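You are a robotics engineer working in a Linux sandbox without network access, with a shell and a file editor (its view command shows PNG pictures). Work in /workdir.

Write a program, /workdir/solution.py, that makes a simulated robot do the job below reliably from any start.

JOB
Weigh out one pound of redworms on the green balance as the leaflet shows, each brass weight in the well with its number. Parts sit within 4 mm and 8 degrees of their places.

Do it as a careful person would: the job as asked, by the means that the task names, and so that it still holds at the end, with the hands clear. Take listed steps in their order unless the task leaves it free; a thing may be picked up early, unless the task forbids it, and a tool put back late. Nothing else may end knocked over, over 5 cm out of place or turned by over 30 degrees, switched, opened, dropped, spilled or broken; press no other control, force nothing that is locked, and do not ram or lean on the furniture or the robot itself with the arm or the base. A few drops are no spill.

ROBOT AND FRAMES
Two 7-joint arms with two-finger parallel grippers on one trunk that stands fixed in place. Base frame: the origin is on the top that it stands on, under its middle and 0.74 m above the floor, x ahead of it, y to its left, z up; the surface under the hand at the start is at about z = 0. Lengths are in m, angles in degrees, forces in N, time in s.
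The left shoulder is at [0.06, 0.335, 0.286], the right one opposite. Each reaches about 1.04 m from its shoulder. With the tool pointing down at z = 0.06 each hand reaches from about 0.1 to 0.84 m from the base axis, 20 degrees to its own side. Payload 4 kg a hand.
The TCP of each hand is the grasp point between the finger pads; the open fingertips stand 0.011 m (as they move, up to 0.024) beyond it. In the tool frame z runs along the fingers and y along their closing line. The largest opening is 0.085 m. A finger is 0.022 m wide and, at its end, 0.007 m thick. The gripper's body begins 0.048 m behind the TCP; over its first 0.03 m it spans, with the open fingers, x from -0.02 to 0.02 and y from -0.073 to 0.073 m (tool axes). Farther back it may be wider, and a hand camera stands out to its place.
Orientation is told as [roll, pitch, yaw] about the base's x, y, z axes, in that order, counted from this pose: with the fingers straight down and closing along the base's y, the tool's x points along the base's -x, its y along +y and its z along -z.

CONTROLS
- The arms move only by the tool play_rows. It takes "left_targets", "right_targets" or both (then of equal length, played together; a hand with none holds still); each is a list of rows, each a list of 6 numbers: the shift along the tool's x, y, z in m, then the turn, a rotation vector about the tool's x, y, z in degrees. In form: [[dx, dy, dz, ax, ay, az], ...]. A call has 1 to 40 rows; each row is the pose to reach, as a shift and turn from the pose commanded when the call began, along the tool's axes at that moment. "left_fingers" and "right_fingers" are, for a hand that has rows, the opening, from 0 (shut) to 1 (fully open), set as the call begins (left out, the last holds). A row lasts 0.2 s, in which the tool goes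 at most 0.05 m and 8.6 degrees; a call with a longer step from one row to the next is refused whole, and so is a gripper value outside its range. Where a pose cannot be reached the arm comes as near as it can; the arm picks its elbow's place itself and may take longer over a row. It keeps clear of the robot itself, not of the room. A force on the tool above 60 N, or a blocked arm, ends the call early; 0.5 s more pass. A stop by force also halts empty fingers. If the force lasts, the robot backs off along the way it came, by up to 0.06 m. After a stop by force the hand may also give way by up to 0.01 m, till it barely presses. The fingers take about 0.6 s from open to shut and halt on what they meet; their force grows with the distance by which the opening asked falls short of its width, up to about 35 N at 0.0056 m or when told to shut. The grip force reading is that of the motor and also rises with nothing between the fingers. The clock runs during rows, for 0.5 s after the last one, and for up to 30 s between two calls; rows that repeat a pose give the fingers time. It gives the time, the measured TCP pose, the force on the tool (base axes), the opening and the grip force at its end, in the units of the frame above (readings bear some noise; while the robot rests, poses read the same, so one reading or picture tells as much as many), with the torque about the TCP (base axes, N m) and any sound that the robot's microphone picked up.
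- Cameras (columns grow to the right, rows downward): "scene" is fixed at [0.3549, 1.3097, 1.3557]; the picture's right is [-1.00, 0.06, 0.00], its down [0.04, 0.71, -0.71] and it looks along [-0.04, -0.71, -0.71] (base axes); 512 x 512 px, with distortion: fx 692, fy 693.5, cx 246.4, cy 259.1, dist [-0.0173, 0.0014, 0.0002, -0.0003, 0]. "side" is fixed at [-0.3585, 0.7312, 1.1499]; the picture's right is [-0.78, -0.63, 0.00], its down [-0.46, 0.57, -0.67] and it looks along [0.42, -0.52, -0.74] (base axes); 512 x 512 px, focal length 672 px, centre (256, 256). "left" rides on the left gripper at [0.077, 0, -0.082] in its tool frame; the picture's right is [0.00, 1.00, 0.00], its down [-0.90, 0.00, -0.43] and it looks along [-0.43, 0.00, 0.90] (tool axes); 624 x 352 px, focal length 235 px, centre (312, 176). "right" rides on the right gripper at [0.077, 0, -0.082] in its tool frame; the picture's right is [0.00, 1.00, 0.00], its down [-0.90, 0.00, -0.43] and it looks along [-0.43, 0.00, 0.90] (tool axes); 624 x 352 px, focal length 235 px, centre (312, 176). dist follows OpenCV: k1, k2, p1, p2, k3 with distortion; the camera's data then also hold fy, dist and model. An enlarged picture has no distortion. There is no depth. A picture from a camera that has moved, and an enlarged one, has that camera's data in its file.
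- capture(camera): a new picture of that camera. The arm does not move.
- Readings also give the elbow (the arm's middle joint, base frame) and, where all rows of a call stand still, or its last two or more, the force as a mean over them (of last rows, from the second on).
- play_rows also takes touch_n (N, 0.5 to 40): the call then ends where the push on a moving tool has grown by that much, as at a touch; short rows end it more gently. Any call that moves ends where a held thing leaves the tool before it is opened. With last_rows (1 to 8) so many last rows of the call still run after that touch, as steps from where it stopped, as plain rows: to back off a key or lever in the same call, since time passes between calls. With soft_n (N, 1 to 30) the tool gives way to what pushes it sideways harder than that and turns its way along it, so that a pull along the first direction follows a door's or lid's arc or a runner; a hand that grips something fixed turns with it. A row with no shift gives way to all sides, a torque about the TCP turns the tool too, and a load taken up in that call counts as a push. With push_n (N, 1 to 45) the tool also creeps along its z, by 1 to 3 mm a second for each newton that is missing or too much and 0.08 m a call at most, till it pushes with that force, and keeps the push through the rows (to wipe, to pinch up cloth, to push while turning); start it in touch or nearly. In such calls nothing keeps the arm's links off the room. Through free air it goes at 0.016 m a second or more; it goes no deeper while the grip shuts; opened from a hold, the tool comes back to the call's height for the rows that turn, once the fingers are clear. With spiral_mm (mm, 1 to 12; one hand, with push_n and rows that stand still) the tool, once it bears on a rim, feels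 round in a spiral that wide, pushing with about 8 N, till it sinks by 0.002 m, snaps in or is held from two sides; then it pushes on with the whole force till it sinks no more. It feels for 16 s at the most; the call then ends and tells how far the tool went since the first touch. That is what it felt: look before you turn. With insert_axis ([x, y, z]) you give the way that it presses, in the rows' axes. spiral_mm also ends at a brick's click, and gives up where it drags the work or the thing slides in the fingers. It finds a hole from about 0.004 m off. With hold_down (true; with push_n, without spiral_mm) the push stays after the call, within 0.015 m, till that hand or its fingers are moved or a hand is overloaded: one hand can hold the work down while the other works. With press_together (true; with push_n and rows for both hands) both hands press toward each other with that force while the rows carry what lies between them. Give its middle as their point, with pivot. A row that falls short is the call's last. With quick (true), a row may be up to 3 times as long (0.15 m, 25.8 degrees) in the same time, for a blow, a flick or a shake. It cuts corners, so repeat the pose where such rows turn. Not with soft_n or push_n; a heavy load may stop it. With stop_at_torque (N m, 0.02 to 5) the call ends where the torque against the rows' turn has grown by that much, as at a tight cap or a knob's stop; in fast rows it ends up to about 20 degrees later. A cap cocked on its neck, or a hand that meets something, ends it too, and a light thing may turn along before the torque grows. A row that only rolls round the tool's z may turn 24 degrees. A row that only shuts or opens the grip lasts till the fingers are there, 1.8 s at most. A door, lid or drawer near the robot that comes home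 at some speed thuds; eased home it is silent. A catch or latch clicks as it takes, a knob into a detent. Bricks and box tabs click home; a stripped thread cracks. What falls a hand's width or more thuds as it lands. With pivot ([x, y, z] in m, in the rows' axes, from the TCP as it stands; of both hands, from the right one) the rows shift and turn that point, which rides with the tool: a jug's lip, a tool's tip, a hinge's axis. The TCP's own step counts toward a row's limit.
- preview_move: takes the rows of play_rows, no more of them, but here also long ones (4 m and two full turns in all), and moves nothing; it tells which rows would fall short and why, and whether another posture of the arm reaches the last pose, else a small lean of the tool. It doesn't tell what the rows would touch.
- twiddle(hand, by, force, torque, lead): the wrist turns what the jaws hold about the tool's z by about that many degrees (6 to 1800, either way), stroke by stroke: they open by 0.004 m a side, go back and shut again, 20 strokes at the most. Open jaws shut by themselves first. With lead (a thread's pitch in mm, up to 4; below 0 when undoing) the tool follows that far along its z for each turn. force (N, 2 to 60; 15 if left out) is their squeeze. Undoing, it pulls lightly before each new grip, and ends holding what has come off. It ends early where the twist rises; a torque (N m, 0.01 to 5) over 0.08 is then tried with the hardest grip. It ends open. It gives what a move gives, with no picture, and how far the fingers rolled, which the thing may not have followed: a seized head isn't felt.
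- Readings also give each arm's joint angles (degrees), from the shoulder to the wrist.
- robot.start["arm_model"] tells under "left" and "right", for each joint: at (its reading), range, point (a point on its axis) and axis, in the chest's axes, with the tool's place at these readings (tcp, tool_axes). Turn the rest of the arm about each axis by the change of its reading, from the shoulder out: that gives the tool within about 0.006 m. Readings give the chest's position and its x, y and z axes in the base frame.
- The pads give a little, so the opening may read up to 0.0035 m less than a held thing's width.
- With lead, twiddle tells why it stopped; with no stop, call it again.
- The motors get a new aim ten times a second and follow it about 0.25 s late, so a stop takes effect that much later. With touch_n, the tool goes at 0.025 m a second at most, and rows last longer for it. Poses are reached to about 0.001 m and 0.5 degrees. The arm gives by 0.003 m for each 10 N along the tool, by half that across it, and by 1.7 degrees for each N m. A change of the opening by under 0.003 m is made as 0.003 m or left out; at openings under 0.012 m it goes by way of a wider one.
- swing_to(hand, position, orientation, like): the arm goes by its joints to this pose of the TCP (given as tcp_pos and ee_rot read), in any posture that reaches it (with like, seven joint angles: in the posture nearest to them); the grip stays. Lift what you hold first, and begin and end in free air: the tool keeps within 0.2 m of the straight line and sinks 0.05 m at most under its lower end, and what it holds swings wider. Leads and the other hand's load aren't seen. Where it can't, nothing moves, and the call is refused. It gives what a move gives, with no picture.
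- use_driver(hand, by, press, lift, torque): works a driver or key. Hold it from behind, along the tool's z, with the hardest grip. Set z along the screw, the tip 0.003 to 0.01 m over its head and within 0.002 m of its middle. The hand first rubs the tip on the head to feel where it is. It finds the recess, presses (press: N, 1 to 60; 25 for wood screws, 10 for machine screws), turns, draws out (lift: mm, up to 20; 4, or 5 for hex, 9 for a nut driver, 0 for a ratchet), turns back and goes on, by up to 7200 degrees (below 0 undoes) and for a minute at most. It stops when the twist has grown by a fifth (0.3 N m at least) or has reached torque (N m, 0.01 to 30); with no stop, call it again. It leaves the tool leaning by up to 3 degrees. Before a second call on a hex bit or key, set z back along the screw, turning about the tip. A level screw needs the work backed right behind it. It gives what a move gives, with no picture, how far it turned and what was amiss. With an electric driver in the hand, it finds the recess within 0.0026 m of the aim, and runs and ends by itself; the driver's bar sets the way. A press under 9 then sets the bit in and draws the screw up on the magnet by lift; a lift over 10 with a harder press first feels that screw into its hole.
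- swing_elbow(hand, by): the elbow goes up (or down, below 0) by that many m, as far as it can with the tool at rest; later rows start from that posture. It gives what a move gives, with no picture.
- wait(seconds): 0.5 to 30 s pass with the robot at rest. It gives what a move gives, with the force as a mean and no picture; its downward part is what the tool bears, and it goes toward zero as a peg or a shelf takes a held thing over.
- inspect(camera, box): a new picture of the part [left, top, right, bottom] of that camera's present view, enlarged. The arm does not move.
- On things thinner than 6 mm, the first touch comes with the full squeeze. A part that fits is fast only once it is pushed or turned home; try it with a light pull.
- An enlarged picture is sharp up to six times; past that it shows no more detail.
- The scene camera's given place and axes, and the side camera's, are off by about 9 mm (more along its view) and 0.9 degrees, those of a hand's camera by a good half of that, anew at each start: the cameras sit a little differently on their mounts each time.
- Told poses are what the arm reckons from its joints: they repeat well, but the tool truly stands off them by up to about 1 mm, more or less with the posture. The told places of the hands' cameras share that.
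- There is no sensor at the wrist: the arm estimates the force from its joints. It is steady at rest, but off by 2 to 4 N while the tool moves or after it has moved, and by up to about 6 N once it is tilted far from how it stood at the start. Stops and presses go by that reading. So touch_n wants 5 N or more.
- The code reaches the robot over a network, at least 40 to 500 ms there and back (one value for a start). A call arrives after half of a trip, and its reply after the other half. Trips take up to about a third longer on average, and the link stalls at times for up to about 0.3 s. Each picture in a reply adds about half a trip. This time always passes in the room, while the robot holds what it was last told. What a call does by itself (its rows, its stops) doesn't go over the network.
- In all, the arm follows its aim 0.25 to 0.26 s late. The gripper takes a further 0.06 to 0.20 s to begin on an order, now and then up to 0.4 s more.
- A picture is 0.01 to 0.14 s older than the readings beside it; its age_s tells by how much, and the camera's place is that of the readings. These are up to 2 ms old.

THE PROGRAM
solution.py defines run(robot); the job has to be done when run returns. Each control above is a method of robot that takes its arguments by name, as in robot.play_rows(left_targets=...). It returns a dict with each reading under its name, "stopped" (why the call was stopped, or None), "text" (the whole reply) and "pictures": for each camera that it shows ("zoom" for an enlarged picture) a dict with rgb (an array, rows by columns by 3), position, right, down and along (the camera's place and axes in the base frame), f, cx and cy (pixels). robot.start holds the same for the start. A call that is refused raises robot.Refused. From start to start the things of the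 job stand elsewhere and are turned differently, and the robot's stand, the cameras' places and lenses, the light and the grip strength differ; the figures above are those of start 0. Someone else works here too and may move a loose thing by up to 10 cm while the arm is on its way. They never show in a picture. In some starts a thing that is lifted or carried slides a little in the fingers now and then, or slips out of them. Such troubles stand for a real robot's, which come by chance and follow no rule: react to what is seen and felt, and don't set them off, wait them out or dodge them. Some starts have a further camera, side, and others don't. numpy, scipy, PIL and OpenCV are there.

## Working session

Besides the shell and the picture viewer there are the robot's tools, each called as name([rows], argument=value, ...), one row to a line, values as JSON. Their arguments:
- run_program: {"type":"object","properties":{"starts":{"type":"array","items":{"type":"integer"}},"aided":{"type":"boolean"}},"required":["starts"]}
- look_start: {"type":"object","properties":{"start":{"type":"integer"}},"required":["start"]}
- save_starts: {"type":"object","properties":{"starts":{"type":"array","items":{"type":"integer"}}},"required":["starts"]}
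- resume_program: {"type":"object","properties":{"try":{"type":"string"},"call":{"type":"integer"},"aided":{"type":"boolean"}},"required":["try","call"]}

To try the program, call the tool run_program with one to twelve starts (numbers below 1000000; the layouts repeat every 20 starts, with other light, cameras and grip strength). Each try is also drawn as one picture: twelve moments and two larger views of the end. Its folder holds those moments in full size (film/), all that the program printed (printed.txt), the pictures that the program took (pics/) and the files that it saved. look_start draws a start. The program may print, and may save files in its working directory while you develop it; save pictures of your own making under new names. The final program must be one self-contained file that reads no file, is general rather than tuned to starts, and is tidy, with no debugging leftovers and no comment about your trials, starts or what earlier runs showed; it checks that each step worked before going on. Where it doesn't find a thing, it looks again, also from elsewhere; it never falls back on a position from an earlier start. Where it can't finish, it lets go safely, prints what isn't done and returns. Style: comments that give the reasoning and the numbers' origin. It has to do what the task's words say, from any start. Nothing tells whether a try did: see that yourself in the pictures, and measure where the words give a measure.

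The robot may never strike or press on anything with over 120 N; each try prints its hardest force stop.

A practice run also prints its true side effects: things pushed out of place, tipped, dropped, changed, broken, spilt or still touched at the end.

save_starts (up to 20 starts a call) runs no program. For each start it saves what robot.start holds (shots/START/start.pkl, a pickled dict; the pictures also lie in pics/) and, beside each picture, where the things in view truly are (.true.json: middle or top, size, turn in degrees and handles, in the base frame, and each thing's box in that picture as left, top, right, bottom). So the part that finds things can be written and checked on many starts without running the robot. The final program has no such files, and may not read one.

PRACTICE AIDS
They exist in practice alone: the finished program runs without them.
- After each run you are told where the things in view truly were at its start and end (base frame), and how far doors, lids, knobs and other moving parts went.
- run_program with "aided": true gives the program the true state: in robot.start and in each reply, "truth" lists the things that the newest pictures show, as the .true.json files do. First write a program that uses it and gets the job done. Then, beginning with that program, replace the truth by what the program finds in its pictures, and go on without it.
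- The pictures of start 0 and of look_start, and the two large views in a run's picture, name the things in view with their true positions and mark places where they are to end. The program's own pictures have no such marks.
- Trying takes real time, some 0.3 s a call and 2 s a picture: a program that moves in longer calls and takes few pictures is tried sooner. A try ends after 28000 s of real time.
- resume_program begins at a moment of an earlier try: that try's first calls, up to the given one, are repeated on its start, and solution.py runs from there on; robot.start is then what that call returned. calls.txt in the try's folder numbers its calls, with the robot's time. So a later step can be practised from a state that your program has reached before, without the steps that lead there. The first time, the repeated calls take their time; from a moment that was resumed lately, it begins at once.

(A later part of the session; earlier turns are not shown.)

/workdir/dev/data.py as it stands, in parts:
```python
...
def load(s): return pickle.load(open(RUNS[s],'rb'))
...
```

View /workdir/v/m.png

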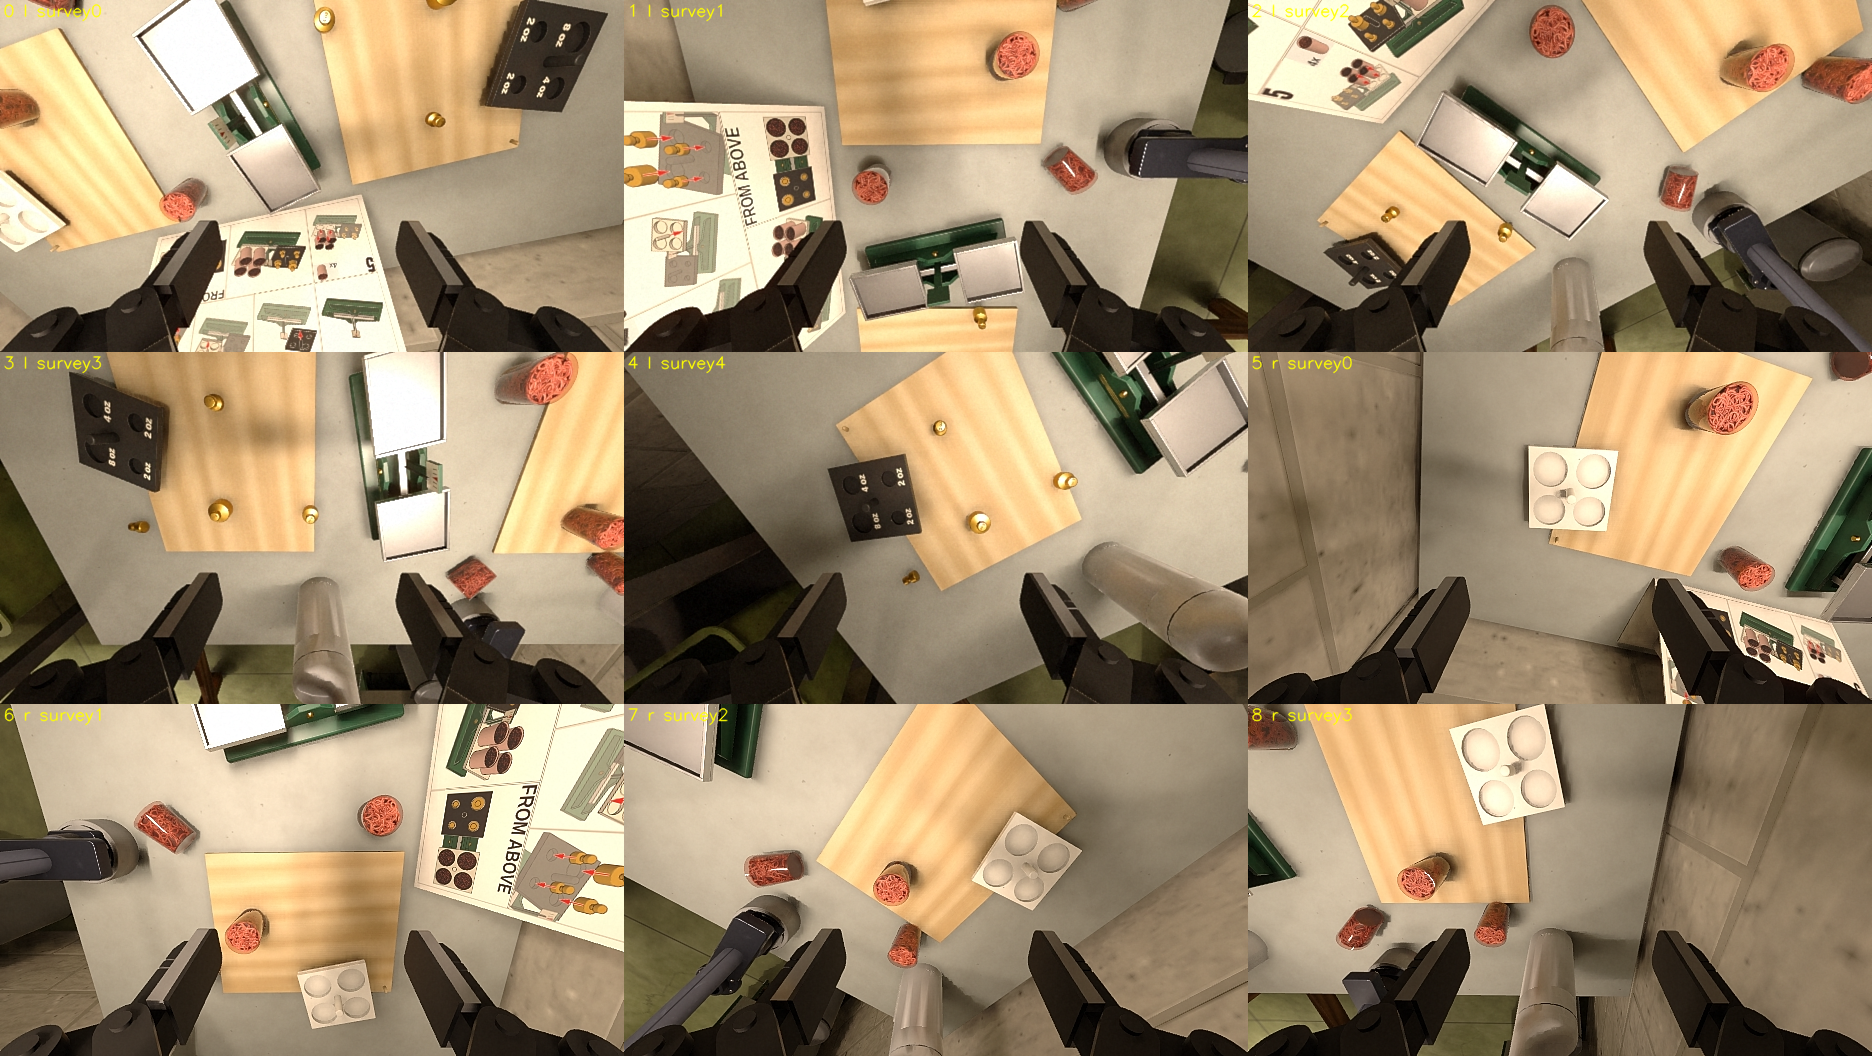

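View /workdir/v/m2.png

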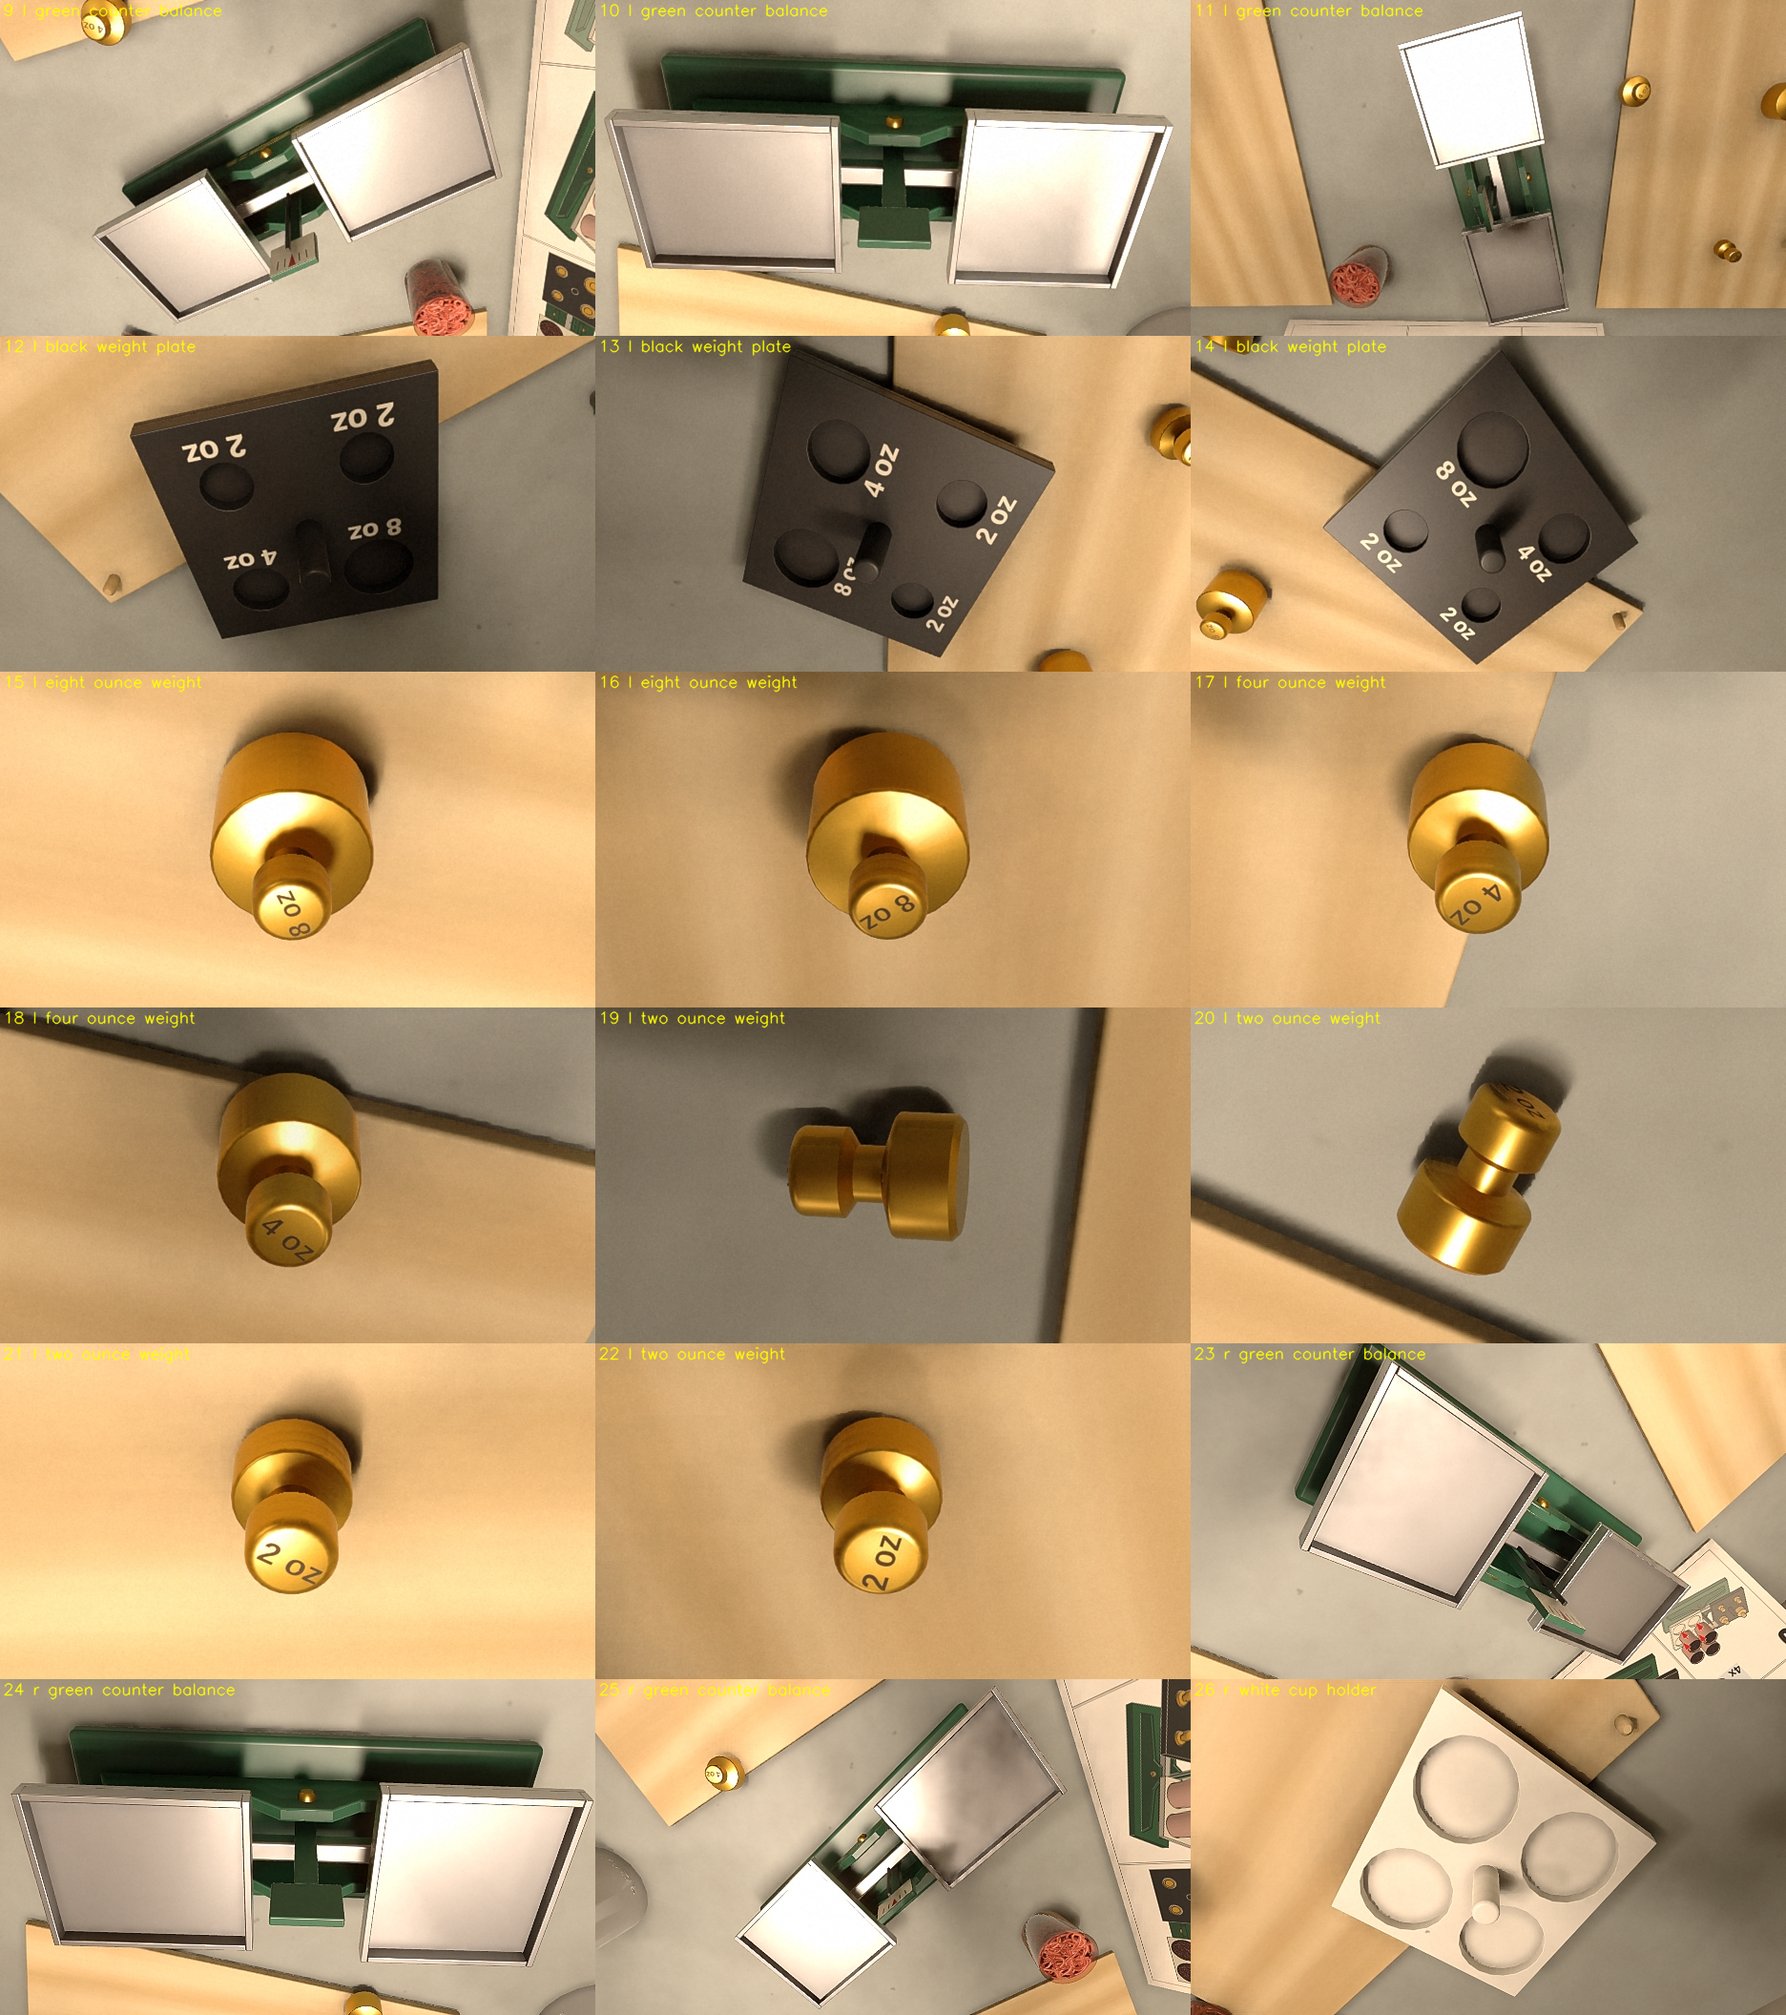

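```bash
cd /workdir && df -h . | tail -1; du -sh runs; cat runs/004_start7/calls.txt | head -40; ls runs/004_start7/pics | head -30; cat runs/004_start7/printed.txt | cut -c1-400 | head -60; python - <<'E'
import pickle
s=pickle.load(open('shots/0/start.pkl','rb')); print(s['arm_model']['left']['range']); print(s.keys())
E
```

```text
/dev/vda        252G  2.1G   80G   3% /
516M	runs
1 4.0 s swing_to
2 5.6 s wait
3 5.7 s capture
4 12.7 s swing_to
5 14.5 s wait
6 14.6 s capture
7 16.1 s play_rows
8 17.4 s play_rows
9 18.8 s play_rows
10 21.2 s play_rows
11 22.8 s wait
12 22.9 s capture
13 25.5 s play_rows
14 28.4 s swing_to
15 29.8 s play_rows
16 31.2 s play_rows
17 36.2 s play_rows
18 36.3 s preview_move
19 37.9 s play_rows
20 47.0 s swing_to
21 49.2 s play_rows
22 49.3 s preview_move
23 50.9 s play_rows
24 56.7 s play_rows
25 56.8 s preview_move
26 58.4 s play_rows
27 60.0 s swing_to
28 66.2 s swing_to
29 69.8 s play_rows
30 69.9 s inspect
31 71.3 s play_rows
32 71.4 s inspect
33 72.8 s play_rows
34 72.9 s inspect
35 73.1 s inspect
36 76.7 s play_rows
37 76.8 s inspect
38 77.0 s inspect
000_left.json
000_left.png
000_right.json
000_right.png
000_scene.json
000_scene.png
000_side.json
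000_side.png
004_right.json
004_right.png
008_left.json
008_left.png
015_left.json
015_left.png
039_zoom.json
039_zoom.png
042_zoom.json
042_zoom.png
044_zoom.json
044_zoom.png
045_zoom.json
045_zoom.png
048_zoom.json
048_zoom.png
049_zoom.json
049_zoom.png
want [ 21.9   6.2   0.1 101.3  -0.   72.5 158.2]
right t 4.0 err [ 0.1  0.  -0.2] [0.2 0.2 0.1] [20.8, 6.5, -1.3, 101.0, 0.3, 72.8, 157.7] None
mount [ 0.0768 -0.001  -0.0818 -0.3482 -0.3506  1.5434] fk [ 0.     -0.0001 -0.0001  0.0006  0.0005  0.0023]
want [  5.6   3.2   0.1 114.6  -0.   62.2  24.5]
left t 12.7 err [-0.1  0.4  0.2] [0.1 0.  0.2] [4.7, 3.2, -0.8, 114.5, 0.1, 62.3, 24.6] None
mount [ 0.0765 -0.0003 -0.0811 -0.3479 -0.3469  1.5434] fk [ 0.0004  0.0005 -0.0001 -0.0011  0.0015  0.0011]
left t 16.1 err [ 0.2 -0.7  0. ] [-0.  -0.1 -0.3] [4.8, 3.3, -0.9, 114.5, 0.1, 62.3, 23.9] None
left t 17.4 err [ 0.6 -0.2 -0.2] [-0.1  0.1  0.2] [4.4, 13.0, -1.1, 125.8, 0.1, 41.1, 24.6] None
left t 18.8 err [-0.9 -0.2  0.4] [-0.1  0.2  0.2] [4.1, 2.9, -1.3, 114.8, -0.1, 62.1, 24.9] None
left t 21.2 err [ 1.7  0.  -0.6] [-0.2 -0.4 -0.3] [25.4, 22.9, -19.9, 90.3, 8.3, 68.7, 42.7] None
mount [ 0.0763  0.0003 -0.0811 -0.3464 -0.3496  1.5434] fk [ 0.0005 -0.     -0.0001  0.0011  0.001   0.0007]
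left t 25.5 err [ 0.3  0.3 -1.4] [-0.1  0.2  0. ] [3.3, 3.3, -2.1, 114.8, 0.0, 61.8, 24.6] None
want [ 52.7   2.9  50.1 115.8  -2.5  62.3  28.5]
left t 28.4 err [-0.4  0.5 -0.3] [-0.   0.1  0.2] [45.9, 2.6, 42.8, 115.9, -2.1, 62.1, 28.0] None
left t 29.8 err [ 0.6 -0.1  0.1] [-0.1 -0.3 -0.3] [41.6, 15.5, 44.0, 126.6, -15.6, 43.5, 42.6] None
left t 31.2 err [-0.7  0.3  0.6] [-0.1  0.2  0.1] [48.1, 2.5, 45.1, 115.9, -2.1, 62.3, 28.1] None
no ik
left t 36.2 err [ 0.8 -0.3 -1. ] [-0.1  0.1 -0.2] [-6.4, 36.1, -8.7, 122.6, 4.1, 61.9, 174.0] None
base left hand would fall short: row 6, 7, 8, 9, 10 (row 6: the arm would meet the robot's body; short by 0.016 m and 0.0 degrees; no clear posture reaches the last pose from here)
left t 37.9 err [-0.9  0.   1.1] [ 0.  -0.2 -0.2] [-20.8, 33.3, -30.5, 102.6, 9.0, 88.1, 165.0] None
want [ -0.1  29.7   0.1 103.2   0.1  87.1   0.1]
left t 47.0 err [ 0.3 -0.1 -0.6] [0.2 0.  0.2] [0.6, 29.8, 0.9, 103.2, 0.0, 87.0, 0.5] None
left t 49.2 err [-0.6 -0.4  0.7] [-0.1 -0.  -0.2] [0.3, 35.2, 0.7, 123.2, -0.3, 61.7, 0.4] None
base left hand would fall short: row 6, 7, 8, 9, 10 (row 6: the arm would meet the robot's body; short by 0.016 m and 0.0 degrees; no clear posture reaches the last pose from here)
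left t 50.9 err [ 0.3  0.4 -0.1] [-0.1  0.1 -0.2] [0.3, 29.7, 0.9, 103.2, -0.2, 87.0, 0.4] None
no ik
left t 56.7 err [-0.1  0.  -0.1] [-0.   0.2  0.3] [35.0, 34.6, 48.7, 131.1, -21.1, 57.7, -148.0] None
base left hand would fall short: row 5, 6, 7, 8, 9, 10 (row 5: the arm would meet the robot's body; short by 0.004 m and 0.0 degrees; no clear posture reaches the last pose from here)
left t 58.4 err [-0.3  0.1  0.5] [ 0.2 -0.1  0. ] [37.5, 28.7, 53.6, 110.6, -14.0, 81.8, -155.9] None
{'stopped': None, 'left hand would fall short': "row 5, 6, 7, 8, 9, 10 (row 5: the arm would meet the robot's body; short by 0.004 m and 0.0 degrees; no clear posture reaches the last pose from here)", 'pictures': {}}
want [ 35.5  17.    0.  103.3  -0.   59.7 144.6]
right t 60.0 err [ 0.2  0.5 -0.4] [ 0.1 -0.2  0. ] [33.8, 17.1, -2.5, 103.3, 1.1, 59.6, 143.3] None
want [-13.4  12.4   0.1 118.3 -58.4  79.8 -48.6]
left t 66.2 err [-0.1    -0.2419 -0.1597] [-0.1 -0.   0.2] [-11.3, 12.3, 2.5, 118.4, -58.6, 80.2, -48.0] None
right t 69.8 err [-0.3  0.   0.1] [0.3 0.  0.1] [48.3, 17.1, 16.6, 103.7, -5.8, 60.2, 60.5] None
g1 (352, 624, 3) 962.0
right t 71.3 err [0.4 0.1 0. ] [-0.2  0.2  0. ] [48.4, 16.9, 16.7, 104.0, -5.6, 59.6, 60.4] None
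g0.66 (352, 624, 3) 962.0
right t 72.8 err [-0.5 -0.3  0. ] [0.3 0.1 0.1] [48.2, 17.1, 16.6, 103.7, -5.8, 60.2, 60.5] None
g0.25 (352, 624, 3) 962.0
gall (352, 624, 3) 435.4
right t 76.7 err [ 0.1 -0.1 -0.2] [ 0.1 -0.3 -0.2] [34.8, 16.9, -1.2, 103.4, 0.7, 59.5, 143.9] None
gside (352, 624, 3) 435.4
gside2 (352, 624, 3) 962.0
[[-175.0, 175.0], [-126.0, 126.0], [-175.0, 175.0], [2.0, 145.0], [-175.0, 175.0], [-117.0, 117.0], [-175.0, 175.0]]
dict_keys(['stopped', 'text', 'time', 'left_tcp_pos', 'left_ee_rot', 'left_contact_force', 'left_moment', 'left_width', 'left_grasp_force', 'left_joint angles', 'left_elbow', 'right_tcp_pos', 'right_ee_rot', 'right_contact_force', 'right_moment', 'right_width', 'right_grasp_force', 'right_joint angles', 'right_elbow', 'chest position', 'chest axes', 'pictures', 'arm_model'])
```

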